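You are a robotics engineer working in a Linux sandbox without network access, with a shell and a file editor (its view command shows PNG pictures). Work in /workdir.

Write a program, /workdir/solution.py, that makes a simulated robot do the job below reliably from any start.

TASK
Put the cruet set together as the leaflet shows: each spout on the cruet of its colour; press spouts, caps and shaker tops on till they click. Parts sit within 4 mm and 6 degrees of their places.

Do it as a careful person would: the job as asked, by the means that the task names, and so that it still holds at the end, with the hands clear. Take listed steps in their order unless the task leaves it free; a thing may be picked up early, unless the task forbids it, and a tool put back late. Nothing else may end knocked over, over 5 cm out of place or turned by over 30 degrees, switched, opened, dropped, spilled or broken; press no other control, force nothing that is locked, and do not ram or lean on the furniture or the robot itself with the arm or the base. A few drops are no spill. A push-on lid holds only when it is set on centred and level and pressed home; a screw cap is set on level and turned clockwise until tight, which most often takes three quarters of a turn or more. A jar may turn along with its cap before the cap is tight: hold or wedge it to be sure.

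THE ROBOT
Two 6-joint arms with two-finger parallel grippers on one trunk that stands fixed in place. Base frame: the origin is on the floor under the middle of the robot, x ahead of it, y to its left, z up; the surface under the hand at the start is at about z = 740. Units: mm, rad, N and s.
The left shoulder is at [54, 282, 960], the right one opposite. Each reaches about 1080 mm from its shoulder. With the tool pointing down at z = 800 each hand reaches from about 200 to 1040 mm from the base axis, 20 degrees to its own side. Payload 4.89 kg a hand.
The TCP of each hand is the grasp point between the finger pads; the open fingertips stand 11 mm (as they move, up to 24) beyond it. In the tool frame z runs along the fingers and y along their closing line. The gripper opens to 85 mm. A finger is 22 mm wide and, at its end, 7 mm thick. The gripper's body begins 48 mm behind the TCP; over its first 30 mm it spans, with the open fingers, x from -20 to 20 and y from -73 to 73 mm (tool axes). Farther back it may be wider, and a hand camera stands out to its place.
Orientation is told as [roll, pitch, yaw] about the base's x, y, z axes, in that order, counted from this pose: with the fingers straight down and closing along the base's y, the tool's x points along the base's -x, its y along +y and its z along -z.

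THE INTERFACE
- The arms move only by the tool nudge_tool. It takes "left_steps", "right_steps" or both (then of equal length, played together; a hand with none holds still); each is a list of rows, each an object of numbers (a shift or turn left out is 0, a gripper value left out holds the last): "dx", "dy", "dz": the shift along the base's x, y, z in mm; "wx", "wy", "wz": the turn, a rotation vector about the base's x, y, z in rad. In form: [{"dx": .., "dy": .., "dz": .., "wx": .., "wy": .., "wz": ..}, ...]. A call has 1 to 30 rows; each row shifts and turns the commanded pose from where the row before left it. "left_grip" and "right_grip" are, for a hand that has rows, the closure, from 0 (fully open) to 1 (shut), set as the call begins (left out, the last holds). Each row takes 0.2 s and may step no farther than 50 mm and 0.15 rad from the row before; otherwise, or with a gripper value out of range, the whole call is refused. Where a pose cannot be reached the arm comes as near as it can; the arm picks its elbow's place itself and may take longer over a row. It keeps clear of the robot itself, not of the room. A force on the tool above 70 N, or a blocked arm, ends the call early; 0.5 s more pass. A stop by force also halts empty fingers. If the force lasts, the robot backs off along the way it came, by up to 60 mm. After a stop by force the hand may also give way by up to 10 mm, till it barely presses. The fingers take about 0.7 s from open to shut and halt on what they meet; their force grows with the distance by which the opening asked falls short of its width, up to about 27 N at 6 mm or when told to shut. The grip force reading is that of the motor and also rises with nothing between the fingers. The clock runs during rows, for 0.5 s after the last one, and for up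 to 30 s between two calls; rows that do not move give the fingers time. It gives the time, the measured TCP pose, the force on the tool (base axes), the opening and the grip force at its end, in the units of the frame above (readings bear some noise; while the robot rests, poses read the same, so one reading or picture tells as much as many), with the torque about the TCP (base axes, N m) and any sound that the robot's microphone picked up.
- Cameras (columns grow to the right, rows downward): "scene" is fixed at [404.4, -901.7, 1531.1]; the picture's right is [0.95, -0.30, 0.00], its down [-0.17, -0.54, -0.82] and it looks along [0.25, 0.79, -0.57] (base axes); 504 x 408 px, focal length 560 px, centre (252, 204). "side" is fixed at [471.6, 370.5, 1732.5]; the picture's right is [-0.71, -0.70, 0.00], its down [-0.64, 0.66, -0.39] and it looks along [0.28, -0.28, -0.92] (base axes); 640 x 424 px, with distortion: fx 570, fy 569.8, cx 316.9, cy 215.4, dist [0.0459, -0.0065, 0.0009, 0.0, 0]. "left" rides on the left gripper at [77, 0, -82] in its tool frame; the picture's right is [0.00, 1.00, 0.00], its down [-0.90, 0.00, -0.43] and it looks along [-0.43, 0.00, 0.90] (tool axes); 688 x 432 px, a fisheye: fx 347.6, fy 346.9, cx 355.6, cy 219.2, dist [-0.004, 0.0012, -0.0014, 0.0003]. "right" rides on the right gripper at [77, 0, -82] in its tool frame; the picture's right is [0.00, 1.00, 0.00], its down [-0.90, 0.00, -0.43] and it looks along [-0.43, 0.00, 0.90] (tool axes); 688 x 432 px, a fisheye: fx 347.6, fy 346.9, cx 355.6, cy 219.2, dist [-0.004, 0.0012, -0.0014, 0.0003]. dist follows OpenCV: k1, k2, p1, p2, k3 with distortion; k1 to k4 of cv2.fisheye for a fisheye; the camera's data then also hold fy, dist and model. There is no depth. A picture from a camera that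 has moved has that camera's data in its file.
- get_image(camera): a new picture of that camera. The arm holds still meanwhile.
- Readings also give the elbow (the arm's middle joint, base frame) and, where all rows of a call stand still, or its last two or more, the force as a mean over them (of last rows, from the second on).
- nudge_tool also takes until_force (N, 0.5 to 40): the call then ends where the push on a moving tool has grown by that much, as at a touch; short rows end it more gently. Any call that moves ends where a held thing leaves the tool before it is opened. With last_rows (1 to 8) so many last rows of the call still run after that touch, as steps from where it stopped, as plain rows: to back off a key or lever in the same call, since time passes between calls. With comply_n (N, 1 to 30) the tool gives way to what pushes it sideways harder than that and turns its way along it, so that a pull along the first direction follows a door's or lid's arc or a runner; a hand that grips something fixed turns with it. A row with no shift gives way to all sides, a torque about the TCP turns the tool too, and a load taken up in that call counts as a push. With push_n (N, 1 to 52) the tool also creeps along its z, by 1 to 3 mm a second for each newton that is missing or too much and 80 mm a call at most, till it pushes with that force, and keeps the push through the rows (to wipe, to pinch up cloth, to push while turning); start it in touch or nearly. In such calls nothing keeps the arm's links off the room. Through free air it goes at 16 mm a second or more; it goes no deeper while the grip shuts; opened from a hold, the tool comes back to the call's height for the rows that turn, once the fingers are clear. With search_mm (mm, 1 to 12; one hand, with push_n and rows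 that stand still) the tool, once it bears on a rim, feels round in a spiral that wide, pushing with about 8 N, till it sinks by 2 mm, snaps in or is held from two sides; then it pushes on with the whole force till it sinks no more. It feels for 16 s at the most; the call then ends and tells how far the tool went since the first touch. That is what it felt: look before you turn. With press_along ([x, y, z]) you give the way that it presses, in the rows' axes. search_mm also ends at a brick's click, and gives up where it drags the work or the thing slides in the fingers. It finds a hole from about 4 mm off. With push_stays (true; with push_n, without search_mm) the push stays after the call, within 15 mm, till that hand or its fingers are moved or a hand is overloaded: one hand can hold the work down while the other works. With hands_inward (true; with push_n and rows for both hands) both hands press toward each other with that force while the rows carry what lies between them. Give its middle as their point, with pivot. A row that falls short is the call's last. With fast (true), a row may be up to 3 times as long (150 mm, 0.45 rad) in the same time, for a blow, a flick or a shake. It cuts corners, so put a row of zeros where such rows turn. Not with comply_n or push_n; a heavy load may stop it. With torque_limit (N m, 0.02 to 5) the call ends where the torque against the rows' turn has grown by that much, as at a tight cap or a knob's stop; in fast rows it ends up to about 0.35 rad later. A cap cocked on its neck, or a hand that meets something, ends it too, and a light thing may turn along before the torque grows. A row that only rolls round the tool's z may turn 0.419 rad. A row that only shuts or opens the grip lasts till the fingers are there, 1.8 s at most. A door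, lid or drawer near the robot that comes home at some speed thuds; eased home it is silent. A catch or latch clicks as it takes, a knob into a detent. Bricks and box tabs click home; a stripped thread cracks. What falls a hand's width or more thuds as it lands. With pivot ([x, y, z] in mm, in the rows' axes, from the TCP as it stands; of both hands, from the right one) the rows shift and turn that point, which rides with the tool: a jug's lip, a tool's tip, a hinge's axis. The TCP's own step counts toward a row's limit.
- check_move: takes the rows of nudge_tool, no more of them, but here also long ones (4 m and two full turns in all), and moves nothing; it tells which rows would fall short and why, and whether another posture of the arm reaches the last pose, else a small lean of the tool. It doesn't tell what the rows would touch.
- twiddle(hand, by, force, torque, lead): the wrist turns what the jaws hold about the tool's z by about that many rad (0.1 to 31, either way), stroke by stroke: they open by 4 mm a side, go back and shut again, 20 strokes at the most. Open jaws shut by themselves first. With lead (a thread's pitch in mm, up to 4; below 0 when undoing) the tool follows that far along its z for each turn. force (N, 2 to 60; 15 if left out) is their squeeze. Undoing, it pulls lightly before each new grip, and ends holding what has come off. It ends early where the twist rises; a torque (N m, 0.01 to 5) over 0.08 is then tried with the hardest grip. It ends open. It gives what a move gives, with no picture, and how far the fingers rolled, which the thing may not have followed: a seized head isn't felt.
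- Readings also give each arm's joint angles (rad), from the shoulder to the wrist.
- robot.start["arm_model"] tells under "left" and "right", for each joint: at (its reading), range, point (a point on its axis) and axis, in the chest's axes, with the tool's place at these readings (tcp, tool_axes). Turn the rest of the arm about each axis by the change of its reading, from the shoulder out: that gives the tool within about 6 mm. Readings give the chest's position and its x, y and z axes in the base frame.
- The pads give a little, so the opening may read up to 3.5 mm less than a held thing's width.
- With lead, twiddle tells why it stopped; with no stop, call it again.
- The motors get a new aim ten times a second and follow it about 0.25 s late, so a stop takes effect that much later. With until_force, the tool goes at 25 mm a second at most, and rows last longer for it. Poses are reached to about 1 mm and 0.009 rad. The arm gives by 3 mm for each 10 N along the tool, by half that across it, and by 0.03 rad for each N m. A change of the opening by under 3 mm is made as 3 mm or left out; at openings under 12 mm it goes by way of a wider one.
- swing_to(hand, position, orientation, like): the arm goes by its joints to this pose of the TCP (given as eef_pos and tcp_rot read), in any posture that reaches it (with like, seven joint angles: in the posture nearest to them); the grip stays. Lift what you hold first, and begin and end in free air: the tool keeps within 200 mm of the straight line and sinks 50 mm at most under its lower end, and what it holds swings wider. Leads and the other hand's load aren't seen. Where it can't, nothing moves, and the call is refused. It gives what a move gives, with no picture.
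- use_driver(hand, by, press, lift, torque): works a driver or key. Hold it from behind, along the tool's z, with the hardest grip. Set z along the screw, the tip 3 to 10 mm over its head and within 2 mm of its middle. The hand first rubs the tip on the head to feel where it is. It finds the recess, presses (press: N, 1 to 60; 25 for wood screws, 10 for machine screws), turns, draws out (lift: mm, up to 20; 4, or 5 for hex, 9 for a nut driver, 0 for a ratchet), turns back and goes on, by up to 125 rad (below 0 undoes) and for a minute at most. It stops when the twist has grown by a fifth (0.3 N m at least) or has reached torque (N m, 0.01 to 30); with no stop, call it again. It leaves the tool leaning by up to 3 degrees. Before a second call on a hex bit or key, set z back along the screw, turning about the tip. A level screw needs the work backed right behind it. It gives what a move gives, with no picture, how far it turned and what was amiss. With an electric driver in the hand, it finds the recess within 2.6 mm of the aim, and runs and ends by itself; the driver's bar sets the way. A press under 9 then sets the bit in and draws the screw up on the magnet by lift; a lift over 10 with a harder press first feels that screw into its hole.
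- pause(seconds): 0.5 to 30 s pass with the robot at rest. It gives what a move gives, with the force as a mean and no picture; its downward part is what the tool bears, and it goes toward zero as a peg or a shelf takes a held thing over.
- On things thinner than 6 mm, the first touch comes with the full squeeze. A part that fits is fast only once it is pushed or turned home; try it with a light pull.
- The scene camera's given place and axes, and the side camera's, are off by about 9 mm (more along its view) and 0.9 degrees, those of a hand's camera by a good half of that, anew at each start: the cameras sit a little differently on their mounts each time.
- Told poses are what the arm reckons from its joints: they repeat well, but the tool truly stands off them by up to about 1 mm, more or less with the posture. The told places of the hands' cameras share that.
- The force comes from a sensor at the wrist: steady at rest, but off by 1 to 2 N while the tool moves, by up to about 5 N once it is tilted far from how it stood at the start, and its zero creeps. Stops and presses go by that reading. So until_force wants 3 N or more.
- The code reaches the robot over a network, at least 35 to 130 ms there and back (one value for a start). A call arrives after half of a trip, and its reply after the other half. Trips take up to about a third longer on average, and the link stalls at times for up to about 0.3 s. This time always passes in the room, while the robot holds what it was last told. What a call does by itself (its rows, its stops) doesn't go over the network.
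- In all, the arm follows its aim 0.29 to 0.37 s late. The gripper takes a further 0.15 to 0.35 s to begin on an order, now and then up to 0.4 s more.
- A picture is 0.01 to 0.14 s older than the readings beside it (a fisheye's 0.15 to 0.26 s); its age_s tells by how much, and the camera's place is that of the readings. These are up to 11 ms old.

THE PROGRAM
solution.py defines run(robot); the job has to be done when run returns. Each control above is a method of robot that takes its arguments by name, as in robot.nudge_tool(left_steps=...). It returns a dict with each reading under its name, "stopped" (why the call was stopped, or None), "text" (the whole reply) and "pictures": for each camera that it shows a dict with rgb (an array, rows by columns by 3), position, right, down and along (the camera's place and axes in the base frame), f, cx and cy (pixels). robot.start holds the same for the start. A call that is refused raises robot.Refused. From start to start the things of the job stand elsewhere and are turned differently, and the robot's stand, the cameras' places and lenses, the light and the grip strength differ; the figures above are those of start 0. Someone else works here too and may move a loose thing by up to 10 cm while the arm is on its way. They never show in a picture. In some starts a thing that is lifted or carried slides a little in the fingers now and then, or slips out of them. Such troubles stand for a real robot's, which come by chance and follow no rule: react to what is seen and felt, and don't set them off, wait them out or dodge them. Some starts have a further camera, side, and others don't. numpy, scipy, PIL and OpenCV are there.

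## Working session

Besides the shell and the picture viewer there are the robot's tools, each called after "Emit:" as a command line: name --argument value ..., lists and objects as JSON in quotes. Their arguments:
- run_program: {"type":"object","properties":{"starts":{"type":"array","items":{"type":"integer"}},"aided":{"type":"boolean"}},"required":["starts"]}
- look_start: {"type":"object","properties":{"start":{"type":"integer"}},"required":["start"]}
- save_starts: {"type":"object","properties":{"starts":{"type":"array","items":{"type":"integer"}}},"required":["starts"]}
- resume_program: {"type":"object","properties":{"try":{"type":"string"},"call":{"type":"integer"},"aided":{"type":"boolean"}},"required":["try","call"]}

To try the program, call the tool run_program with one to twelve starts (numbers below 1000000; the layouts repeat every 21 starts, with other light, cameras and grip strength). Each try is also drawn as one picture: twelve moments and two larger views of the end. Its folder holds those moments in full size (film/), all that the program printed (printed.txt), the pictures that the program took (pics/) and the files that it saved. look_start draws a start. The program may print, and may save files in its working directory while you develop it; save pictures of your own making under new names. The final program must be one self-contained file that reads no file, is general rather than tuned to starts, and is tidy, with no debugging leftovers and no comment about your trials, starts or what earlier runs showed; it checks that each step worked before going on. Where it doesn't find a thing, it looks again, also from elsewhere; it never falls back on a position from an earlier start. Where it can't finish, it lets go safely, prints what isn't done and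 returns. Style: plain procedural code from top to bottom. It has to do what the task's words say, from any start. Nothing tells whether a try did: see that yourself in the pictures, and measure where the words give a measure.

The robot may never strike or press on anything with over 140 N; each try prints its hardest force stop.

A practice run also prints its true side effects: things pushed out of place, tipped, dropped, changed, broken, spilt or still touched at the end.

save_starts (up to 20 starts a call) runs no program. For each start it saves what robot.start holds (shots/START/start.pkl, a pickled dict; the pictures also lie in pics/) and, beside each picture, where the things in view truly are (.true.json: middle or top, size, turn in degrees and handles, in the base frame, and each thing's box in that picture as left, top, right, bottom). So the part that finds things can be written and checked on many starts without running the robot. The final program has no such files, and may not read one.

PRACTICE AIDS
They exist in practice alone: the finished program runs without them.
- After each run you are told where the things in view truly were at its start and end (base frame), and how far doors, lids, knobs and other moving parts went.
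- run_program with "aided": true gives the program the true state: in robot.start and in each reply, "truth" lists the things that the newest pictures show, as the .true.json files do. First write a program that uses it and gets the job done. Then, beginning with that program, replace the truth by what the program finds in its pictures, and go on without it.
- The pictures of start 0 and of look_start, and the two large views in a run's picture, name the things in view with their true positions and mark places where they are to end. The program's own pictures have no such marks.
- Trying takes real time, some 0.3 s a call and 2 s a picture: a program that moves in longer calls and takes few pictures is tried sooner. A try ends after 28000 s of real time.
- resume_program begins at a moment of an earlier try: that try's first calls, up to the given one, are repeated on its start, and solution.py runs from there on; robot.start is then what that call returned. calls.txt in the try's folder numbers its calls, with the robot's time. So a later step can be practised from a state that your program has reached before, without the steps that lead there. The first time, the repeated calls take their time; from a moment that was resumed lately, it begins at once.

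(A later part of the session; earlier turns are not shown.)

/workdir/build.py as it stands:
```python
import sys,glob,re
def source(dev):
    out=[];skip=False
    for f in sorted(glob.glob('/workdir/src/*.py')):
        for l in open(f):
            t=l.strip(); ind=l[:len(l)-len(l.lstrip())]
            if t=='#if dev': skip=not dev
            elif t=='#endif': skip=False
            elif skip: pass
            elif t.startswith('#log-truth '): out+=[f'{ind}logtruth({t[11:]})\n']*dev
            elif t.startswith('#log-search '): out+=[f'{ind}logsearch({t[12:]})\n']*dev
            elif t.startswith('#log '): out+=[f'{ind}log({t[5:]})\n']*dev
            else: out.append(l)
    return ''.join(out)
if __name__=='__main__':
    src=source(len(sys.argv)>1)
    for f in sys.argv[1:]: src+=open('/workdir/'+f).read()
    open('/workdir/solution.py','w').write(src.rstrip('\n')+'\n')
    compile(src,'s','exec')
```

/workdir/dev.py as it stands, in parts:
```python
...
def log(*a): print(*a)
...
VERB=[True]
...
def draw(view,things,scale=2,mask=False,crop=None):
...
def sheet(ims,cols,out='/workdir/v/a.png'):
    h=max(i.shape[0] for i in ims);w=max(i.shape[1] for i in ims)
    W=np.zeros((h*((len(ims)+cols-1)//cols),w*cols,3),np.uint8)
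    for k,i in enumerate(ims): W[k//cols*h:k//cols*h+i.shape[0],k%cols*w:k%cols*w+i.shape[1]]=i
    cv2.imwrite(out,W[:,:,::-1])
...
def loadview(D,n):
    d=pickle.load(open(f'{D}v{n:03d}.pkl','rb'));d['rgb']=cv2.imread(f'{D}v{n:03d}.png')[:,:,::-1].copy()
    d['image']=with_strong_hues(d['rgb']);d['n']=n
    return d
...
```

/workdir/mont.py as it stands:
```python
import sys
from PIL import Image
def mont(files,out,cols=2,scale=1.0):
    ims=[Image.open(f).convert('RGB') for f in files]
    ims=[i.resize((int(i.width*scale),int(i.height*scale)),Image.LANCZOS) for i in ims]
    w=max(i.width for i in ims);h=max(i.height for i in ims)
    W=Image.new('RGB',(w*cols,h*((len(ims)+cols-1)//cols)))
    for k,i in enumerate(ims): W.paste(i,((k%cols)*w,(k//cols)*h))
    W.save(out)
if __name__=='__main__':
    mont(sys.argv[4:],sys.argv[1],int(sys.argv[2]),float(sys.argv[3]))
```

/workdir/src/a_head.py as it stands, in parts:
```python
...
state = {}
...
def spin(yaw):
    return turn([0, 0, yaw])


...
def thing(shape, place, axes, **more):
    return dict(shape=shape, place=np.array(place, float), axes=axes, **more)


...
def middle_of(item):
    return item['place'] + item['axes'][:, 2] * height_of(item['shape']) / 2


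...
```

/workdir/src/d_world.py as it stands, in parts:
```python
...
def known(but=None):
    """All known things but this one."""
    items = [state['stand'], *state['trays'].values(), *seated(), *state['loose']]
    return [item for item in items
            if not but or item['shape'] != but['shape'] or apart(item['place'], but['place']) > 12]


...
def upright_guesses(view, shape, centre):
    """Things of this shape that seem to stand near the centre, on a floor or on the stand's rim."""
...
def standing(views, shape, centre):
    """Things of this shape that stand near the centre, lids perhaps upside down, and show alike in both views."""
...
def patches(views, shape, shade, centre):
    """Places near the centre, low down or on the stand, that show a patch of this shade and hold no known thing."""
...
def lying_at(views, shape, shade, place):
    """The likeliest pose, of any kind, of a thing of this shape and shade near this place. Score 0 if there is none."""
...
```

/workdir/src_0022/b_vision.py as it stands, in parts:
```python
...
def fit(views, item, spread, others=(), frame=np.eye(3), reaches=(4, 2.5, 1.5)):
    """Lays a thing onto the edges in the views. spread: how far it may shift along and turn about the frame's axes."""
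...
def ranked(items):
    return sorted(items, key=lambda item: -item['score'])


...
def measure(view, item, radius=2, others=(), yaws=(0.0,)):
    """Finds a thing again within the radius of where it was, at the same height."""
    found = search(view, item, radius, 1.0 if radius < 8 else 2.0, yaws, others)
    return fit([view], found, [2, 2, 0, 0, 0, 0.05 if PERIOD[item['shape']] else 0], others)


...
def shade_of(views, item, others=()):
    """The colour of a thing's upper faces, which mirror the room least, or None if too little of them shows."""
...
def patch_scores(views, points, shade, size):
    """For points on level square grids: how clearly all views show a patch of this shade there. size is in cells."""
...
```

```bash
cd /workdir && python3 mont.py v/a.png 3 0.9 runs/025_start73/v026.png runs/025_start73/v027.png runs/025_start73/v030.png runs/025_start73/v032.png runs/025_start73/v033.png runs/025_start73/v034.png; grep -n "LOST" runs/025_start{67,70,73,78}/log.txt -B2 -A1 | grep -v "fallen?" | cut -c1-230
```

```text
runs/025_start67/log.txt-234-  #144 t=251.3 n=1 d=[0. 0. 0.] {'left_grip': 1.0} p=[539.8,315.4,835.3] F=[-0.2,-0.5,-0.7] w=33.7 
runs/025_start67/log.txt-235-  #145 t=252.7 n=3 d=[ 0.  0. 14.]  p=[539.7,315.4,848.7] F=[-0.3,-0.6,-3.1] w=33.7 
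runs/025_start67/log.txt:236:LOST bottle [500.4 375.3 958.3]
runs/025_start67/log.txt-237-  #146 t=254.5 n=14 d=[-91.1 138.   52.7]  p=[500.4,375.3,958.3] F=[-0.5,-1.1,-0.2] w=0.0 stopped in row 6: the held thing left the tool; the commanded pose is now the measured one
--
runs/025_start70/log.txt-283-HELD 0.05 n 183 [-0.07  0.03  0.2 ] [-0.  -0.   0.8]
runs/025_start70/log.txt-284-stand stand [805.7  136.99 740.32] yaw 28.8 score 0.23 n 460 [0.9  1.31 0.  ]
runs/025_start70/log.txt:285:LOST bottle [813.9 133.8 973.1]
runs/025_start70/log.txt-286-  #178 t=284.0 n=11 d=[114.  171.8  17.3]  p=[813.9,133.8,973.1] F=[-1.1,-0.1,-0.8] w=0.0 
--
runs/025_start70/log.txt-308-  #188 t=299.7 n=1 d=[0. 0. 0.] {'left_grip': 1.0} p=[701.6,-38.2,834.8] F=[-1.0,0.2,0.2] w=33.2 
runs/025_start70/log.txt-309-  #189 t=300.9 n=3 d=[ 0.  0. 14.]  p=[701.4,-38.0,848.2] F=[-0.4,0.6,-2.9] w=33.2 
runs/025_start70/log.txt:310:LOST bottle [709.3  -5.  957. ]
runs/025_start70/log.txt-311-  #190 t=302.6 n=12 d=[ 41.2 171.7  52.2]  p=[709.3,-5.0,957.0] F=[-0.5,-0.5,0.2] w=0.0 stopped in row 4: the held thing left the tool; the commanded pose is now the measured one
--
runs/025_start73/log.txt-137-  #87 t=161.1 n=1 d=[0. 0. 0.] {'left_grip': 1.0} p=[492.9,-206.0,834.8] F=[-1.0,-0.2,0.7] w=33.7 
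runs/025_start73/log.txt-138-  #88 t=162.3 n=3 d=[ 0.  0. 14.]  p=[492.7,-205.9,848.9] F=[-1.1,0.0,-1.4] w=33.7 
runs/025_start73/log.txt:139:LOST bottle [652.9   8.8 947.1]
runs/025_start73/log.txt-140-  #89 t=164.9 n=17 d=[227.2 303.9  52.3]  p=[652.9,8.8,947.1] F=[-0.2,0.4,0.9] w=0.0 heard: thud | stopped in row 10: the held thing left the tool; the commanded pose is now the measured one
--
runs/025_start78/log.txt-1208-  #327 t=977.8 n=4 d=[  0.    0.  -24.6] {'until_force': 7} p=[609.7,-50.5,767.7] F=[0.4,-1.5,-0.8] w=54.4 
runs/025_start78/log.txt-1209-  #328 t=983.6 n=1 d=[0. 0. 0.] {'left_grip': 1.0} p=[609.4,-51.4,768.8] F=[0.0,-3.5,1.7] w=36.8 
runs/025_start78/log.txt:1210:LOST long [610.1 -50.5 797.7]
runs/025_start78/log.txt-1211-  #329 t=985.1 n=4 d=[ 0.  0. 30.]  p=[610.1,-50.5,797.7] F=[0.3,-1.5,-1.1] w=0.0 
--
runs/025_start78/log.txt-1286-  #341 t=1042.1 n=4 d=[  0.    0.  -25.9] {'until_force': 7} p=[602.4,-57.3,767.9] F=[-0.1,-1.8,-0.8] w=43.7 
runs/025_start78/log.txt-1287-  #342 t=1047.9 n=1 d=[0. 0. 0.] {'left_grip': 1.0} p=[602.1,-58.0,769.0] F=[0.0,-4.1,2.5] w=36.8 
runs/025_start78/log.txt:1288:LOST long [602.4 -57.3 798. ]
runs/025_start78/log.txt-1289-  #343 t=1049.4 n=4 d=[ 0.  0. 30.]  p=[602.4,-57.3,798.0] F=[0.3,-1.3,-1.0] w=0.0 
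```

View /workdir/v/a.png

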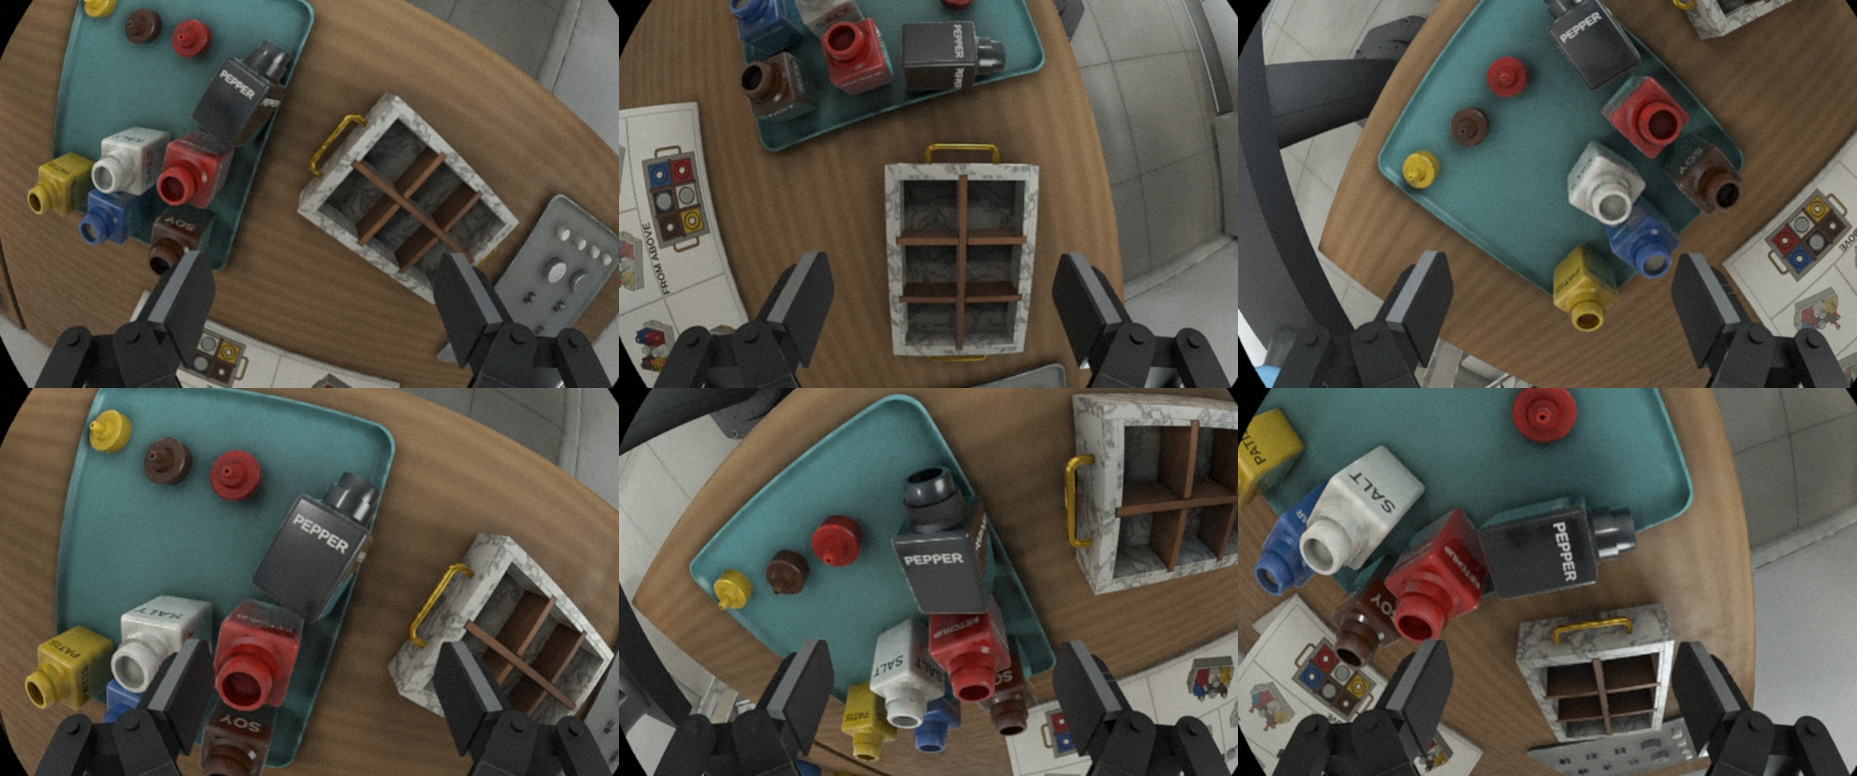

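```bash
cd /workdir && grep -v "fallen?\|^LOOSE" runs/025_start78/log.txt | sed -n '/SLIDE/,$p' | grep -v "^  #.*VIEW" | grep "^[A-Z=s]\|stopped\|heard\|reach" | cut -c1-175 | head -90
```

```text
SLIDE 110 [42.55 28.94 45.62 39.73 39.69 14.45 15.23 33.46 23.71 18.32 18.14 10.18 20.1  17.87]
===== short divider 1
PLAN {'yaw': 0.00, 'pitch': 0, 'along': 0, 'turn': 3.14, 'cost': 0.58}
PICK short [934.73 235.56 743.67] yaw 23.4 score 0.44 n 146 [-0.05 -1.29  0.  ]
HELD 0.45 n 114 [-0.54 -0.08 -0.02] yaw 0.13
stand stand [786.22 -66.48 739.67] yaw 145.7 score 0.51 n 518 [-0.3  -0.12  0.  ]
  #41 t=83.1 n=13 d=[ -0.3   0.1 -44.3] {'until_force': 4} p=[809.6,-81.9,796.5] F=[0.2,-0.8,0.7] w=6.1 stopped in row 13: TOUCH
TOUCH short divider 1 -0.2 [-0.09 -0.28 -0.22]
RESULT short [809.65 -82.09 751.67] yaw 55.7 score 0.41 n 192 [0.29 0.14 0.  ]
===== short divider 2
PLAN {'yaw': 3.14, 'pitch': 0.3, 'along': 0, 'turn': 3.14, 'cost': 2.76}
PICK short [982.52 196.46 743.67] yaw 23.6 score 0.42 n 133 [ 0.97 -1.02  0.  ]
HELD 0.29 n 100 [-0.69  0.16  0.03] yaw 0.16
stand stand [786.72 -66.18 739.67] yaw 145.7 score 0.52 n 381 [0.5  0.29 0.  ]
  #57 t=111.6 n=13 d=[  0.1  -0.  -43.8] {'until_force': 4} p=[760.3,-55.3,832.9] F=[0.5,-0.5,-0.7] w=6.1 stopped in row 5: TOUCH
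TOUCH short divider 2 33.5 [ 0.28  0.57 33.53]
  #60 t=117.0 n=12 d=[  0.   0. -44.] {'until_force': 9} p=[710.9,-24.3,833.6] F=[0.2,-0.1,1.1] w=6.1 stopped in row 11: TOUCH
LEVEL [-0.39 -1.69  0.23]
HELD 0.29 n 98 [-0.01 -0.   -0.05] yaw -0.0
stand stand [786.68 -66.08 739.67] yaw 145.7 score 0.51 n 381 [-0.04  0.1   0.  ]
  #66 t=124.2 n=13 d=[ -0.1   0.3 -43.7] {'until_force': 4} p=[760.9,-55.9,831.5] F=[0.1,0.2,-0.3] w=6.1 stopped in row 5: TOUCH
TOUCH short divider 2 31.9 [ 0.92 -0.12 31.85]
  #69 t=129.9 n=12 d=[  0.   0. -44.] {'until_force': 9} p=[710.3,-22.7,833.5] F=[0.1,-1.2,1.4] w=6.1 stopped in row 11: TOUCH
LEVEL [-0.94 -0.17 -0.15]
HELD 0.30 n 98 [-0.01  0.01 -0.05] yaw -0.01
stand stand [786.82 -66.13 739.67] yaw 145.7 score 0.52 n 382 [ 0.14 -0.05  0.  ]
  #75 t=137.3 n=13 d=[ -0.1  -0.  -44. ] {'until_force': 4} p=[761.4,-55.4,832.9] F=[0.0,-0.5,0.1] w=6.1 stopped in row 5: TOUCH
TOUCH short divider 2 33.4 [ 0.86 -0.15 33.35]
  #78 t=142.8 n=12 d=[  0.   0. -44.] {'until_force': 9} p=[710.9,-22.1,833.4] F=[0.7,-0.7,0.9] w=6.1 stopped in row 11: TOUCH
LEVEL [-0.49  0.5  -0.15]
HELD 0.28 n 98 [-0.   -0.04 -0.05] yaw 0.01
stand stand [786.68 -66.23 739.67] yaw 145.7 score 0.52 n 381 [-0.14 -0.09  0.  ]
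  #84 t=150.0 n=13 d=[ -0.   -0.1 -44. ] {'until_force': 4} p=[760.1,-56.1,831.4] F=[-0.5,-0.6,-0.5] w=6.1 stopped in row 5: TOUCH
TOUCH short divider 2 32.0 [ 0.51  0.36 31.95]
  #87 t=155.7 n=12 d=[  0.   0. -44.] {'until_force': 9} p=[711.1,-23.8,833.1] F=[-0.7,-0.4,1.2] w=6.1 stopped in row 12: TOUCH
LEVEL [-0.16 -1.2  -0.35]
HELD 0.27 n 98 [-0.04  0.01 -0.07] yaw 0.01
stand stand [786.84 -66.29 739.67] yaw 145.7 score 0.53 n 381 [ 0.15 -0.07  0.  ]
  #93 t=164.0 n=13 d=[ -0.1  -0.  -44.1] {'until_force': 4} p=[759.8,-55.4,813.4] F=[0.0,-0.6,0.8] w=6.1 stopped in row 10: TOUCH
TOUCH short divider 2 14.2 [ 0.21  0.12 14.23]
  #96 t=169.8 n=12 d=[  0.   0. -44.] {'until_force': 9} p=[710.8,-23.5,831.8] F=[-0.6,-1.1,0.9] w=6.1 stopped in row 11: TOUCH
LEVEL [-0.65 -0.87 -1.37]
HELD 0.26 n 97 [0.28 0.01 0.05] yaw 0.08
stand stand [786.87 -66.26 739.67] yaw 145.7 score 0.52 n 383 [0.03 0.04 0.  ]
  #102 t=177.0 n=13 d=[  0.1  -0.4 -44.2] {'until_force': 4} p=[760.4,-56.7,831.2] F=[-0.3,-0.6,0.2] w=6.1 stopped in row 4: TOUCH
TOUCH short divider 2 33.4 [-0.21 -0.17 33.45]
  #105 t=182.7 n=12 d=[  0.   0. -44.] {'until_force': 9} p=[711.5,-22.7,827.5] F=[0.5,-0.3,0.7] w=6.1 stopped in row 12: TOUCH
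LEVEL [ 0.21  0.19 -4.25]
SETDOWN 10.8 [596.72 -16.31 781.5 ] [ 0.    0.3  -0.52] (660.05, -0.03, -0.49, 1042.23)
  #107 t=189.4 n=8 d=[  0.   0. -37.] {'until_force': 6} p=[597.2,-16.2,797.1] F=[0.5,-1.4,0.2] w=6.1 stopped in row 4: TOUCH
PLAN {'yaw': 3.14, 'pitch': 0, 'along': 0, 'turn': 0.00, 'cost': 0.72}
PICK short [588.02 -16.21 739.67] yaw 145.2 score 0.20 n 155 [-2.76 -3.15  0.  ]
FALLEN short [580.2  -26.65 741.73] yaw 131.1 score 0.18 n 437 -> ('short [605.62  -4.5  741.44] yaw -48.9 score 0.20 n 733', 'middle', array([592.82, -15.68, 741.94]), 'tilt 
FALLEN short [580.2  -26.65 741.72] yaw 131.1 score 0.18 n 437 -> ('short [603.19  -1.56 742.25] yaw -48.9 score 0.19 n 671', 'middle', array([590.38, -12.74, 742.41]), 'tilt 
SURVEYED [590.79 -13.07 739.67] []
FALLEN short [579.95 -26.65 742.27] yaw 131.2 score 0.19 n 493 -> ('short [580.07 -26.83 741.92] yaw 131.1 score 0.20 n 675', 'middle', array([592.88, -15.65, 741.83]), 'tilt 
FALLEN short [579.95 -26.65 742.27] yaw 131.2 score 0.19 n 493 -> ('short [580.16 -26.61 742.14] yaw 131.1 score 0.20 n 675', 'middle', array([592.97, -15.44, 741.97]), 'tilt 
SURVEYED [590.79 -13.07 739.67] []
TRAY grey tray [914.03 284.31 739.67] yaw 23.6 score 0.49 n 374 [ 0.79 -3.25  0.  ]
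SURVEYED [913.24 287.56 739.67] []
PLAN {'yaw': 0.00, 'pitch': 0, 'along': 0, 'turn': 3.14, 'cost': 2.57}
PICK short [912.28 286.03 743.67] yaw 23.4 score 0.44 n 125 [ 4.81 -4.67  0.  ]
HELD 0.42 n 113 [-0.03 -0.1   0.19] yaw 0.1
stand stand [786.35 -66.39 739.67] yaw 145.7 score 0.51 n 509 [-0.52 -0.14  0.  ]
  #164 t=343.3 n=13 d=[ -0.1  -0.2 -44.2] {'until_force': 4} p=[763.5,-50.3,797.6] F=[-0.2,-0.7,1.1] w=6.1 stopped in row 13: TOUCH
TOUCH short divider 2 0.2 [0.31 0.17 0.19]
RESULT short [763.78 -49.4  751.67] yaw 55.7 score 0.33 n 137 [0.57 1.23 0.  ]
===== long divider
PLAN {'yaw': 0.00, 'pitch': 0, 'along': 0, 'turn': 3.14, 'cost': 0.49}
PICK long [882.37 275.98 743.67] yaw 25.3 score 0.01 n 181 [-3.77  1.14  0.  ]
TRAY grey tray [912.88 286.44 739.67] yaw 23.6 score 0.56 n 428 [-1.15  2.13  0.  ]
FALLEN long [804.52 215.56 738.87] yaw -66.4 score 0.19 n 368 -> ('long [776.43 190.31 744.66] yaw 113.6 score 0.05 n 903', 'middle', array([791.91, 197.07, 746.59]), 'tilt 84
FALLEN long [804.29 215.25 738.83] yaw -66.4 score 0.18 n 471 -> 0.0
SURVEYED [886.14 274.84 743.67] []
TRAY grey tray [912.7  287.3  739.67] yaw 23.7 score 0.50 n 500 [-0.17  0.86  0.  ]
FALLEN long [755.34 239.35 757.48] yaw 113.4 score 0.19 n 666 -> 0.0
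FALLEN long [773.78 196.95 756.86] yaw 113.5 score 0.19 n 697 -> 0.0
SURVEYED [886.14 274.84 743.67] []
TRAY grey tray [912.86 287.62 739.67] yaw 23.7 score 0.52 n 425 [0.15 0.32 0.  ]
FALLEN long [693.02 266.32 743.95] yaw 45.1 score 0.19 n 296 -> ('long [692.26 218.12 742.3 ] yaw -134.8 score 0.12 n 759', 'middle', array([691.24, 219.28, 759.23]), 'tilt 5'
SURVEYED [914.03 284.31 739.67] []
SURVEYED [732.37  14.43 739.67] []
PLAN {'yaw': 3.14, 'pitch': 0, 'along': 0, 'turn': 0.00, 'cost': 1.00}
PICK long [487.03 -60.87 743.67] yaw 46.2 score 0.23 n 165 [-7.91  7.29  0.  ]
FALLEN long [623.73 -24.81 743.32] yaw -48.9 score 0.36 n 713 -> ('long [623.83 -25.47 742.17] yaw -48.9 score 0.34 n 985', 'middle', array([611.02, -36.64, 742.42]), 'tilt 89
SURVEYED [494.94 -68.16 743.67] []
RESCUE (array([606.43, -30.84, 766.2 ]), array([-0.02, -0.3 , -0.85]), {'pitch': 0.0, 'width': 34, 'wide': 44, 'cost': 3.96})
  #234 t=598.4 n=4 d=[  0.    0.  -24.5] {'until_force': 7} p=[608.1,-31.3,770.7] F=[1.6,0.8,2.1] w=43.7 stopped in row 4: TOUCH
FALLEN long [486.54 -73.29 741.08] yaw -133.0 score 0.28 n 325 -> 0.0
FALLEN long [615.1  -34.51 758.14] yaw -43.7 score 0.22 n 704 -> ('long [614.48 -35.11 755.73] yaw -43.4 score 0.08 n 922', 'middle', array([602.77, -47.43, 755.55]), 'tilt 91
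```

```bash
cd /workdir && sed -n 270,290p runs/025_start70/log.txt | cut -c1-200;  sed -n 303,316p runs/025_start70/log.txt | cut -c1-200
```

```text
  #169 t=269.1 n=1 d=[ 0.   0.  28.9]  p=[818.7,109.7,895.8] F=[-0.1,-0.3,-1.3] w=0.0 
===== brown bottle
PLAN {'yaw': 4.45, 'pitch': 0, 'along': 0, 'turn': 1.57, 'cost': 0.45}
  #170 t=271.7 n=9 d=[-119.  -148.8  -18.5] {'left_grip': 0.45} p=[700.1,-39.1,877.2] F=[-0.7,0.0,-0.9] w=46.8 
  #171 VIEW 37
PICK bottle [700.52 -39.03 744.32] yaw 47.4 score 0.35 n 256 [ 0.39 -0.19  0.  ]
  #172 t=273.1 n=3 d=[  0.4  -0.  -13.7]  p=[700.3,-39.1,863.6] F=[-0.1,0.3,-0.1] w=46.8 
  #173 t=275.1 n=6 d=[  0.1   0.  -29. ] {'until_force': 8} p=[700.7,-39.0,834.2] F=[0.0,0.1,0.1] w=46.8 
  #174 t=277.1 n=1 d=[0. 0. 0.] {'left_grip': 1.0} p=[700.6,-39.1,834.3] F=[-0.5,-0.3,-0.5] w=33.2 
  #175 t=278.4 n=3 d=[ 0.  0. 14.]  p=[700.6,-38.8,848.9] F=[-0.5,-0.4,-2.9] w=33.2 
  #176 t=279.5 n=18 d=[ 41.8 172.6  51.7]  p=[700.2,-38.0,955.7] F=[-0.6,0.5,-0.3] w=22.9 stopped in row 4: the held thing left the tool; the commanded pose is now the measured one
  #177 VIEW 38
NOTE narrower hold 22.9
HELD 0.05 n 183 [-0.07  0.03  0.2 ] [-0.  -0.   0.8]
stand stand [805.7  136.99 740.32] yaw 28.8 score 0.23 n 460 [0.9  1.31 0.  ]
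LOST bottle [813.9 133.8 973.1]
  #178 t=284.0 n=11 d=[114.  171.8  17.3]  p=[813.9,133.8,973.1] F=[-1.1,-0.1,-0.8] w=0.0 
  #179 VIEW 39
stand again stand [804.38 135.53 740.32] yaw 28.6 score 0.50 n 476 [-0.42 -0.16  0.  ]
  #180 t=285.8 n=4 d=[ -8.4   1.6 -19.9] {'left_grip': 0.0} p=[806.1,135.3,953.3] F=[-0.6,0.3,-0.6] w=84.8 
  #181 VIEW 40
  #184 t=294.4 n=10 d=[-147.  -201.8  -71. ] {'left_grip': 0.45} p=[700.1,-39.0,877.8] F=[-0.6,0.0,0.1] w=46.8 
  #185 VIEW 42
PICK bottle [701.11 -38.4  744.32] yaw 43.5 score 0.32 n 249 [0.37 0.82 0.  ]
  #186 t=295.9 n=3 d=[  0.8   0.7 -14.1]  p=[701.4,-38.9,863.5] F=[-0.7,0.2,-0.2] w=46.8 
  #187 t=297.9 n=6 d=[ -0.2   0.3 -28.9] {'until_force': 8} p=[701.6,-38.0,834.6] F=[-0.1,0.2,0.3] w=46.8 
  #188 t=299.7 n=1 d=[0. 0. 0.] {'left_grip': 1.0} p=[701.6,-38.2,834.8] F=[-1.0,0.2,0.2] w=33.2 
  #189 t=300.9 n=3 d=[ 0.  0. 14.]  p=[701.4,-38.0,848.2] F=[-0.4,0.6,-2.9] w=33.2 
LOST bottle [709.3  -5.  957. ]
  #190 t=302.6 n=12 d=[ 41.2 171.7  52.2]  p=[709.3,-5.0,957.0] F=[-0.5,-0.5,0.2] w=0.0 stopped in row 4: the held thing left the tool; the commanded pose is now the measured one
  #191 t=305.7 n=12 d=[-5.2  6.7 -3.8] {'left_grip': 0.0} p=[703.7,1.2,953.7] F=[-0.3,0.2,-0.4] w=84.8 
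  #192 VIEW 43
  #193 t=308.6 n=11 d=[50.  -6.7 -4.8] {'left_grip': 0.0} p=[753.4,-5.1,948.5] F=[-2.8,0.5,-1.0] w=84.8 
  #194 VIEW 44
TRAY teal tray [571.39 -30.87 740.32] yaw 46.7 score 0.53 n 430 [-1.46 -0.05  0.  ]
```

```bash
cd /workdir; grep -n "VIEW\|LOOSE None [sl]\|TRAY\|trays" runs/025_start78/log.txt | sed -n 1,22p | cut -c1-200; cat dev.py
```

```text
3:  #3 VIEW 1
6:  #5 VIEW 2
8:  #7 VIEW 3
10:  #9 VIEW 4
12:  #11 VIEW 5
14:  #13 VIEW 6
17:  #15 VIEW 7
18:trays? [('tray [ 562.22 -210.09  739.67] yaw 46.3 score 0.38 n 700', -0.32), ('tray [958.77 182.06 739.67] yaw 23.4 score 0.38 n 583', -0.01), ('tray [567.67 275.33 739.67] yaw 135.2 score 0.30 n 4
20:  #17 VIEW 8
22:  #19 VIEW 9
23:TRAY teal tray [ 561.29 -207.69  739.67] yaw 46.3 score 0.44 n 484 [-0.92  2.4   0.  ]
35:  #21 VIEW 10
37:  #23 VIEW 11
38:TRAY grey tray [959.   183.14 739.67] yaw 23.7 score 0.54 n 494 [0.23 1.09 0.  ]
39:LOOSE None long [984.15 193.96 743.67] yaw 23.5 score 0.19 n 278 tilt 0 [ 0.37 -0.25  0.03]
40:LOOSE None short [980.54 132.44 743.67] yaw 23.5 score 0.41 n 189 tilt 0 [ 0.41 -0.26 -0.21]
41:LOOSE None short [1027.31   93.07  743.67] yaw 23.6 score 0.19 n 198 tilt 0 [ 0.51 -0.5  -0.19]
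58:  #31 VIEW 12
65:  #37 VIEW 13
68:  #39 VIEW 14
75:  #44 VIEW 15
80:  #47 VIEW 16
import glob,pickle,json,os,numpy as np,cv2
from build import source as _src
def source(): return _src(True)
def log(*a): print(*a)
G={'__name__':'sol'}
G['log']=lambda *a: VERB[0] and print(*a)
VERB=[True]
G['logsearch']=G['logtruth']=lambda *a: None
G['show']=lambda f: f"{f['shape']} {f['place']} yaw {np.degrees(G['yaw_of'](f['axes'])):.1f} score {f['score']:.2f} n {f.get('count')}"
exec(compile(source(),'sol','exec'),G)
globals().update({k:v for k,v in G.items() if not k.startswith('__')})
state['mount']=np.zeros(6)
def oldview(f):
    p=pickle.load(open(f,'rb'));l=p['last']
    return make_view({k:v for k,v in p.items() if k not in('last','reply')},l['left_eef_pos'],l['left_gripper_width'])
def draw(view,things,scale=2,mask=False,crop=None):
    im=cv2.resize(view['rgb'],None,fx=scale,fy=scale,interpolation=cv2.INTER_CUBIC)
    if mask:
        m=cv2.resize(clear_mask(view),None,fx=scale,fy=scale)>.5
        cs,_=cv2.findContours(m.astype(np.uint8),cv2.RETR_LIST,cv2.CHAIN_APPROX_NONE);cv2.drawContours(im,cs,-1,(0,255,0),1)
    for t in things:
        pts,_=outline(view,t,t.get('others',()))
        for u in project(view,t['place']+pts@t['axes'].T): cv2.circle(im,tuple(np.round(((u+.5)*scale-.5)*16).astype(int)),14,(255,0,255),-1,cv2.LINE_AA,4)
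    if crop is not None:
        c=np.round(project(view,crop[0])*scale).astype(int);h=crop[1]*scale
        im=cv2.getRectSubPix(im,(2*h,2*h),(float(c[0]),float(c[1])))
    return im
def sheet(ims,cols,out='/workdir/v/a.png'):
    h=max(i.shape[0] for i in ims);w=max(i.shape[1] for i in ims)
    W=np.zeros((h*((len(ims)+cols-1)//cols),w*cols,3),np.uint8)
    for k,i in enumerate(ims): W[k//cols*h:k//cols*h+i.shape[0],k%cols*w:k%cols*w+i.shape[1]]=i
    cv2.imwrite(out,W[:,:,::-1])
def lastrun(start=None): return sorted(glob.glob('/workdir/runs/*_start'+('*' if start is None else str(start))))[-1]+'/'
def loadview(D,n):
    d=pickle.load(open(f'{D}v{n:03d}.pkl','rb'));d['rgb']=cv2.imread(f'{D}v{n:03d}.png')[:,:,::-1].copy()
    d['image']=with_strong_hues(d['rgb']);d['n']=n
    return d
np.set_printoptions(precision=2,suppress=True,linewidth=170)

def shot(k,cam):
    s=pickle.load(open(f'/workdir/shots/{k}/start.pkl','rb'))
    return make_view(s['pictures'][cam],s[cam+'_eef_pos'],85.2)
SH={'stand':'stand','short':'short','long':'long','spout cap':'cap','spout':'spout','cruet':'bottle','shaker':'bottle'}
def shape_of(name): return [v for k,v in SH.items() if k in name][0]
def truths(k):
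    T={}
    for f in glob.glob(f'/workdir/shots/{k}/pics/*.true.json'):
        for t in json.load(open(f))['things']: T[(t['name'],tuple(t['centre']))]=thing(shape_of(t['name']),[*t['centre'][:2],t['foot_top_z'][0]],spin(np.radians(t['yaw'])),name=t['name'])
    return list(T.values())
```

```bash
cd /workdir && cat > t17.py <<'E'
from dev import *
VERB[0]=False
D='runs/025_start78/'
V=[loadview(D,k) for k in (10,11)]
state.update(V[1]['state'])
c=state['trays']['grey']['place']
T=[thing('short',[959,182,743.67],spin(np.radians(23.5))),thing('short',[981,131.5,743.67],spin(np.radians(23.5))),thing('long',[1003,81,743.67],spin(np.radians(23.5)))]
for sh in ('long','short'):
    for v in V:
        print(sh,[(g['place'][:2].round(),round(float(g['score']),2)) for g in upright_guesses(v,sh,c)])
    print(' standing',[(g['place'][:2].round(),round(g['score'],2)) for g in ranked(standing(V,sh,c))])
for t in T:
    print(t['shape'],[round(measure(v,t,2,known())['score'],2) for v in V],shade_of(V,t,known()))
sheet([draw(v,[],2,crop=(c,170)) for v in V],2)
E
python3 t17.py
```

```text
long [(array([1002.,   82.]), 0.57), (array([1061.,  217.]), 0.53), (array([981., 193.]), 0.44), (array([978., 200.]), 0.4), (array([978.,  59.]), 0.39), (array([1005.,  143.]), 0.39)]
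long [(array([1002.,   82.]), 0.61), (array([972.,  47.]), 0.55), (array([1035.,   74.]), 0.46), (array([1005.,  143.]), 0.41), (array([980., 199.]), 0.4), (array([992., 100.]), 0.4)]
 standing [(array([984., 194.]), 0.19)]
short [(array([959., 184.]), 0.66), (array([980., 133.]), 0.61), (array([1028.,   94.]), 0.6), (array([1050.,  241.]), 0.53), (array([977.,  70.]), 0.51), (array([956., 191.]), 0.5), (array([1076.,  182.]), 0.49)]
short [(array([948.,  37.]), 0.62), (array([1028.,   94.]), 0.6), (array([951., 187.]), 0.6), (array([980., 133.]), 0.59), (array([977.,  70.]), 0.59), (array([1025.,  304.]), 0.51), (array([992.,  56.]), 0.51)]
 standing [(array([981., 132.]), 0.41), (array([981., 133.]), 0.41), (array([959., 183.]), 0.4), (array([1027.,   93.]), 0.19), (array([954., 188.]), 0.18), (array([1022.,   90.]), 0.18)]
short [0.42, 0.4] [ 0.38 -0.27  0.03]
short [0.41, 0.41] [ 0.44 -0.2  -0.22]
long [0.39, 0.41] [ 0.46 -0.44  0.18]
```

View /workdir/v/a.png

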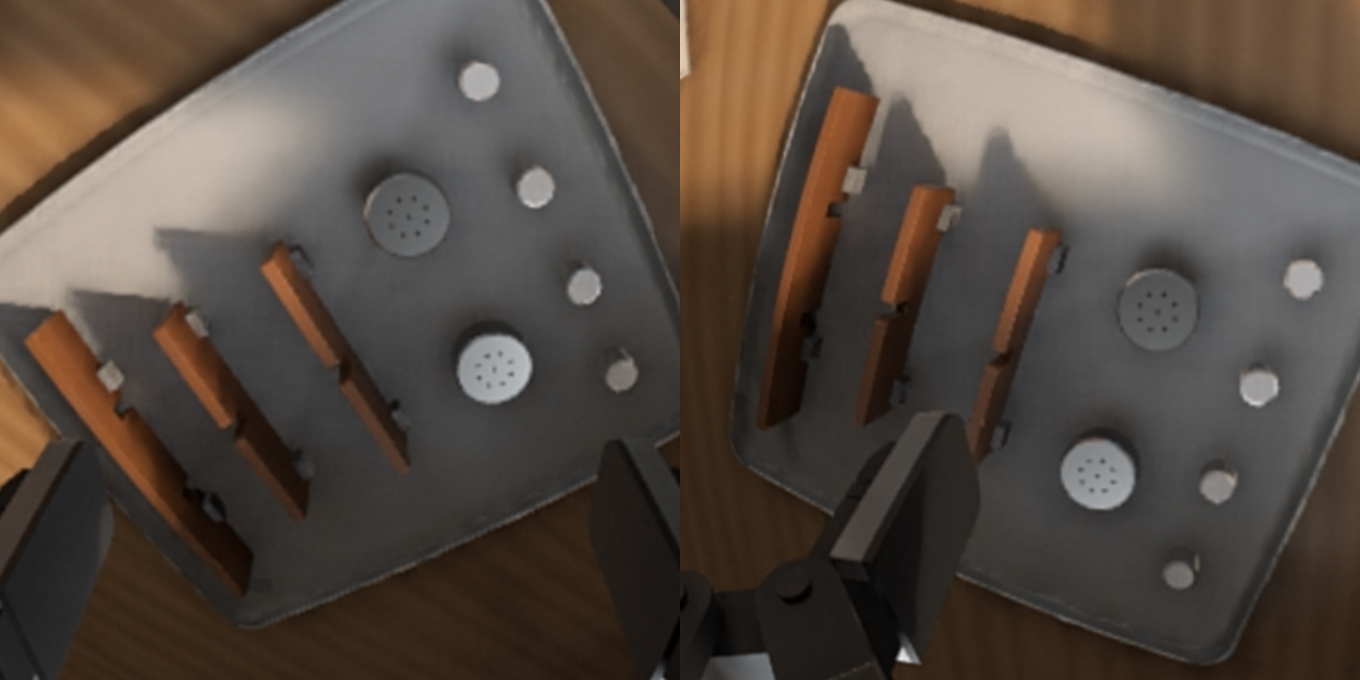

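```bash
cd /workdir && python3 - <<'E'
import glob,re,numpy as np,collections
S=collections.defaultdict(list);SC=collections.defaultdict(list)
for f in glob.glob('runs/01[38]_*/log.txt')+glob.glob('runs/02[1-5]_*/log.txt'):
    for l in open(f):
        if l.startswith('====='): break
        m=re.match(r'LOOSE \w+ (\w+) .*score (\S+).*\[([^\]]*)\]\s*$',l)
        if m: S[m[1]].append([float(x) for x in m[3].split()]); SC[m[1]].append(float(m[2]))
for k in ('long','short','top','cap'):
    a=np.array(S[k]); print(k,len(a),np.percentile(a[:,:2],[0,3,50,97,100],axis=0).round(2).tolist(),sorted(SC[k])[:8])
for k in ('bottle','spout'): print(k,len(SC[k]),sorted(SC[k])[:14])
E
cat > t18.py <<'E'
from dev import *
D='runs/025_start73/'
V=[loadview(D,k) for k in (32,33,34)]
state.update(V[2]['state'])
sh=state['shades'][('bottle','black')]; print(sh)
p=lying_at(V,'bottle',sh,np.array([568,-23,772.]))
print([ (round(fit([v],p,[.1,.1,.1,0,0,0],known())['score'],2)) for v in V])
sheet([draw(v,[dict(p,others=known())],2,crop=(middle_of(p),130)) for v in V],3)
for n in (27,29):
    W=[loadview(D,k) for k in (n-1,n)]; state.update(W[1]['state'])
    print(np.array(patches(W,'bottle',sh,np.array([652.9,8.8,740.]))))
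E
python3 t18.py
```

```text
long 26 [[0.28, -0.37], [0.3, -0.37], [0.37, -0.3], [0.42, -0.24], [0.43, -0.23]] [0.19, 0.35, 0.35, 0.37, 0.37, 0.37, 0.37, 0.37]
short 52 [[0.27, -0.5], [0.29, -0.38], [0.34, -0.28], [0.42, -0.15], [0.51, -0.14]] [0.19, 0.28, 0.3, 0.3, 0.3, 0.3, 0.31, 0.31]
top 92 [[-0.08, -0.07], [-0.07, -0.05], [-0.01, 0.0], [0.05, 0.03], [0.09, 0.06]] [0.18, 0.18, 0.19, 0.2, 0.21, 0.21, 0.21, 0.21]
cap 184 [[-0.06, -0.1], [-0.05, -0.07], [0.01, -0.02], [0.08, 0.01], [0.09, 0.03]] [0.24, 0.25, 0.26, 0.26, 0.28, 0.3, 0.3, 0.3]
bottle 273 [0.19, 0.23, 0.23, 0.24, 0.24, 0.25, 0.25, 0.25, 0.25, 0.25, 0.26, 0.26, 0.26, 0.27]
spout 182 [0.19, 0.2, 0.21, 0.22, 0.22, 0.22, 0.22, 0.23, 0.23, 0.23, 0.23, 0.24, 0.24, 0.24]
[-0.02 -0.03 -0.59]
  fallen? bottle [589.44 -61.67 771.86] yaw 31.7 score 0.15 n 690 tilt 90 [-0.04 -0.02 -0.36] True
  fallen? bottle [556.19  -7.6  766.83] yaw 6.8 score 0.07 n 544 tilt 89 [-0.07 -0.03 -0.34] False
  fallen? bottle [562.03  -8.97 785.83] yaw 104.3 score 0.02 n 566 tilt 108 [-0.05 -0.02 -0.33] False
  fallen? bottle [584.25 -43.18 753.74] yaw 111.9 score -0.03 n 722 tilt 25 [-0.   -0.05 -0.3 ] True
  fallen? bottle [547.43   5.48 762.75] yaw -59.3 score -0.00 n 719 tilt 64 [-0.12 -0.1  -0.39] True
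[0.11, 0.22, 0.15]
[[665.4  78.8 757. ]
 [780.4 138.8 757. ]
 [755.4 113.8 807. ]
 [702.9  23.8 757. ]]
[[665.4  76.3 757. ]
 [800.4  73.8 777. ]
 [765.4  71.3 827. ]
 [702.9  21.3 757. ]]
```

View /workdir/v/a.png

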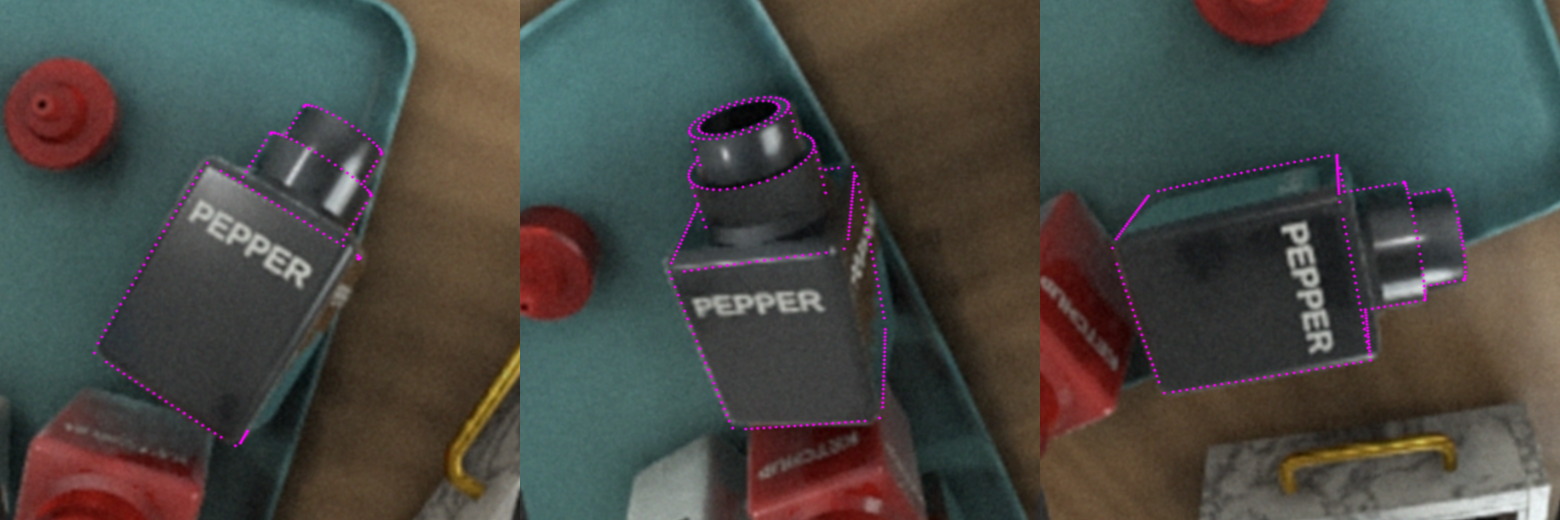

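```bash
cd /workdir && python3 - <<'E'
import glob,re
for f in sorted(glob.glob('runs/02[1235]_*/log.txt')):
    L=[l for l in open(f) if l.startswith(('FALLEN','RESCUE','SETDOWN','LOST','====='))]
    out=[]
    for i,l in enumerate(L):
        m=re.match(r"FALLEN (\w+) .*?score (\S+) n \d+ -> \('.*?score (\S+) n (\d+)', 'middle', array\(\[([^\]]*)\]\), 'tilt (\d+)",l)
        if m: out.append(f"{m[1]} {m[2]}>{m[3]} ({','.join(str(round(float(x))) for x in m[5].split(','))}) t{m[6]}"+('*' if i+2<len(L) and L[i+1].startswith('RESCUE') and L[i+2].startswith('SETDOWN') else ''))
    if out: print(f[5:16],'; '.join(dict.fromkeys(out))[:1500])
E
cat >> t18.py <<'E'
E
cat > t19.py <<'E'
from dev import *
VERB[0]=False
D='runs/025_start73/'
for n in (27,29,31):
    W=[loadview(D,k) for k in (n-1,n)]; state.update(W[1]['state']); sh=state['shades'][('bottle','black')]
    pts=np.array([[[[568,-23,z]]] for z in (757,767,777,787)],float)
    grid=np.arange(-200,201,2.5); ys,zs,xs=np.meshgrid(grid,np.arange(17,125,10),grid)
    P=np.array([652.9,8.8,740.])+np.stack([xs,ys,zs],-1)
    s=patch_scores(W,P,sh,17/2.5)
    near=np.linalg.norm(P-[568,-23,772],axis=-1)<25
    print(n,'true',s[near].max().round(2),'max',s.max().round(2),[ (p.round(),s[np.unravel_index(np.linalg.norm(P-p,axis=-1).argmin(),s.shape)].round(2)) for p in patches(W,'bottle',sh,np.array([652.9,8.8,740.]))])
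E
python3 t19.py
```

```text
021_start53 short 0.31>0.37 (872,310,765) t9; short 0.36>0.30 (783,188,775) t95; short 0.33>0.33 (782,188,774) t94; short 0.34>0.31 (782,188,775) t95; short 0.34>0.30 (782,188,775) t95; short 0.35>0.32 (783,188,774) t95; short 0.33>0.34 (782,188,775) t95; short 0.33>0.32 (782,188,775) t95; short 0.32>0.32 (782,188,775) t95; long 0.26>0.00 (480,-114,756) t6; long 0.32>0.35 (903,289,752) t90*
021_start55 short 0.18>0.04 (552,447,754) t7; short 0.17>0.11 (543,447,754) t7; short 0.23>0.23 (617,780,761) t0; short 0.42>0.17 (581,644,757) t0; short 0.36>0.30 (585,644,757) t0; short 0.18>0.15 (529,594,746) t90; short 0.41>0.43 (529,518,773) t94*
022_start35 bottle 0.30>0.32 (453,400,775) t101*; bottle 0.29>0.35 (538,701,764) t89*; top 0.18>0.00 (448,196,755) t2; top 0.38>0.05 (465,509,768) t95; top 0.21>0.04 (185,230,759) t91; top 0.18>0.03 (579,851,758) t44; top 0.19>0.07 (412,532,767) t92; top 0.22>0.03 (184,231,758) t90; top 0.19>0.17 (447,193,762) t90; top 0.19>0.04 (184,235,759) t91; spout 0.20>0.30 (409,496,756) t1; cap 0.25>0.30 (266,688,748) t91*
022_start44 bottle 0.26>0.32 (624,-95,775) t74*; bottle 0.28>0.19 (703,-120,763) t90; bottle 0.26>0.21 (703,-120,763) t90; bottle 0.26>0.22 (703,-120,763) t90*; spout 0.20>0.03 (937,-115,761) t46; spout 0.40>0.34 (595,-45,753) t133*; spout 0.19>0.21 (535,-67,761) t89; spout 0.19>0.22 (535,-67,761) t88*
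023_start35 top 0.17>0.03 (662,664,756) t97; top 0.20>0.11 (454,643,767) t96; top 0.28>0.25 (416,192,762) t89*; cap 0.33>0.29 (368,682,749) t88*; cap 0.25>0.30 (252,655,750) t88*
023_start44 spout 0.18>0.23 (661,-116,757) t89*; spout 0.26>0.31 (591,3,753) t131; spout 0.32>0.42 (582,3,753) t132*; cap 0.27>0.24 (700,102,748) t90*
025_start73 bottle 0.25>0.12 (568,-24,772) t91
025_start78 short 0.18>0.20 (593,-16,742) t88; short 0.18>0.19 (590,-13,742) t89; short 0.19>0.20 (593,-16,742) t90; short 0.19>0.20 (593,-15,742) t91; long 0.19>0.05 (792,197,747) t84; long 0.19>0.12 (691,219,759) t5; long 0.36>0.34 (611,-37,742) t89; long 0.22>0.08 (603,-47,756) t91; long 0.30>0.19 (604,-45,744) t88; long 0.19>0.10 (692,217,759) t3; long 0.31>0.34 (603,-46,742) t87; long 0.31>0.30 (595,-54,744) t84; long 0.32>0.31 (587,-63,744) t82
27 true 0.11 max 0.22 [(array([665.,  79., 757.]), np.float64(0.22)), (array([780., 139., 757.]), np.float64(0.18)), (array([755., 114., 807.]), np.float64(0.16)), (array([703.,  24., 757.]), np.float64(0.15))]
29 true 0.1 max 0.23 [(array([665.,  76., 757.]), np.float64(0.23)), (array([800.,  74., 777.]), np.float64(0.21)), (array([765.,  71., 827.]), np.float64(0.17)), (array([703.,  21., 757.]), np.float64(0.16))]
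31 true 0.15 max 0.15 [(array([588., -34., 757.]), np.float64(0.15)), (array([ 645., -136.,  777.]), np.float64(0.06)), (array([550., -16., 777.]), np.float64(0.05)), (array([570., -71., 777.]), np.float64(0.05))]
```

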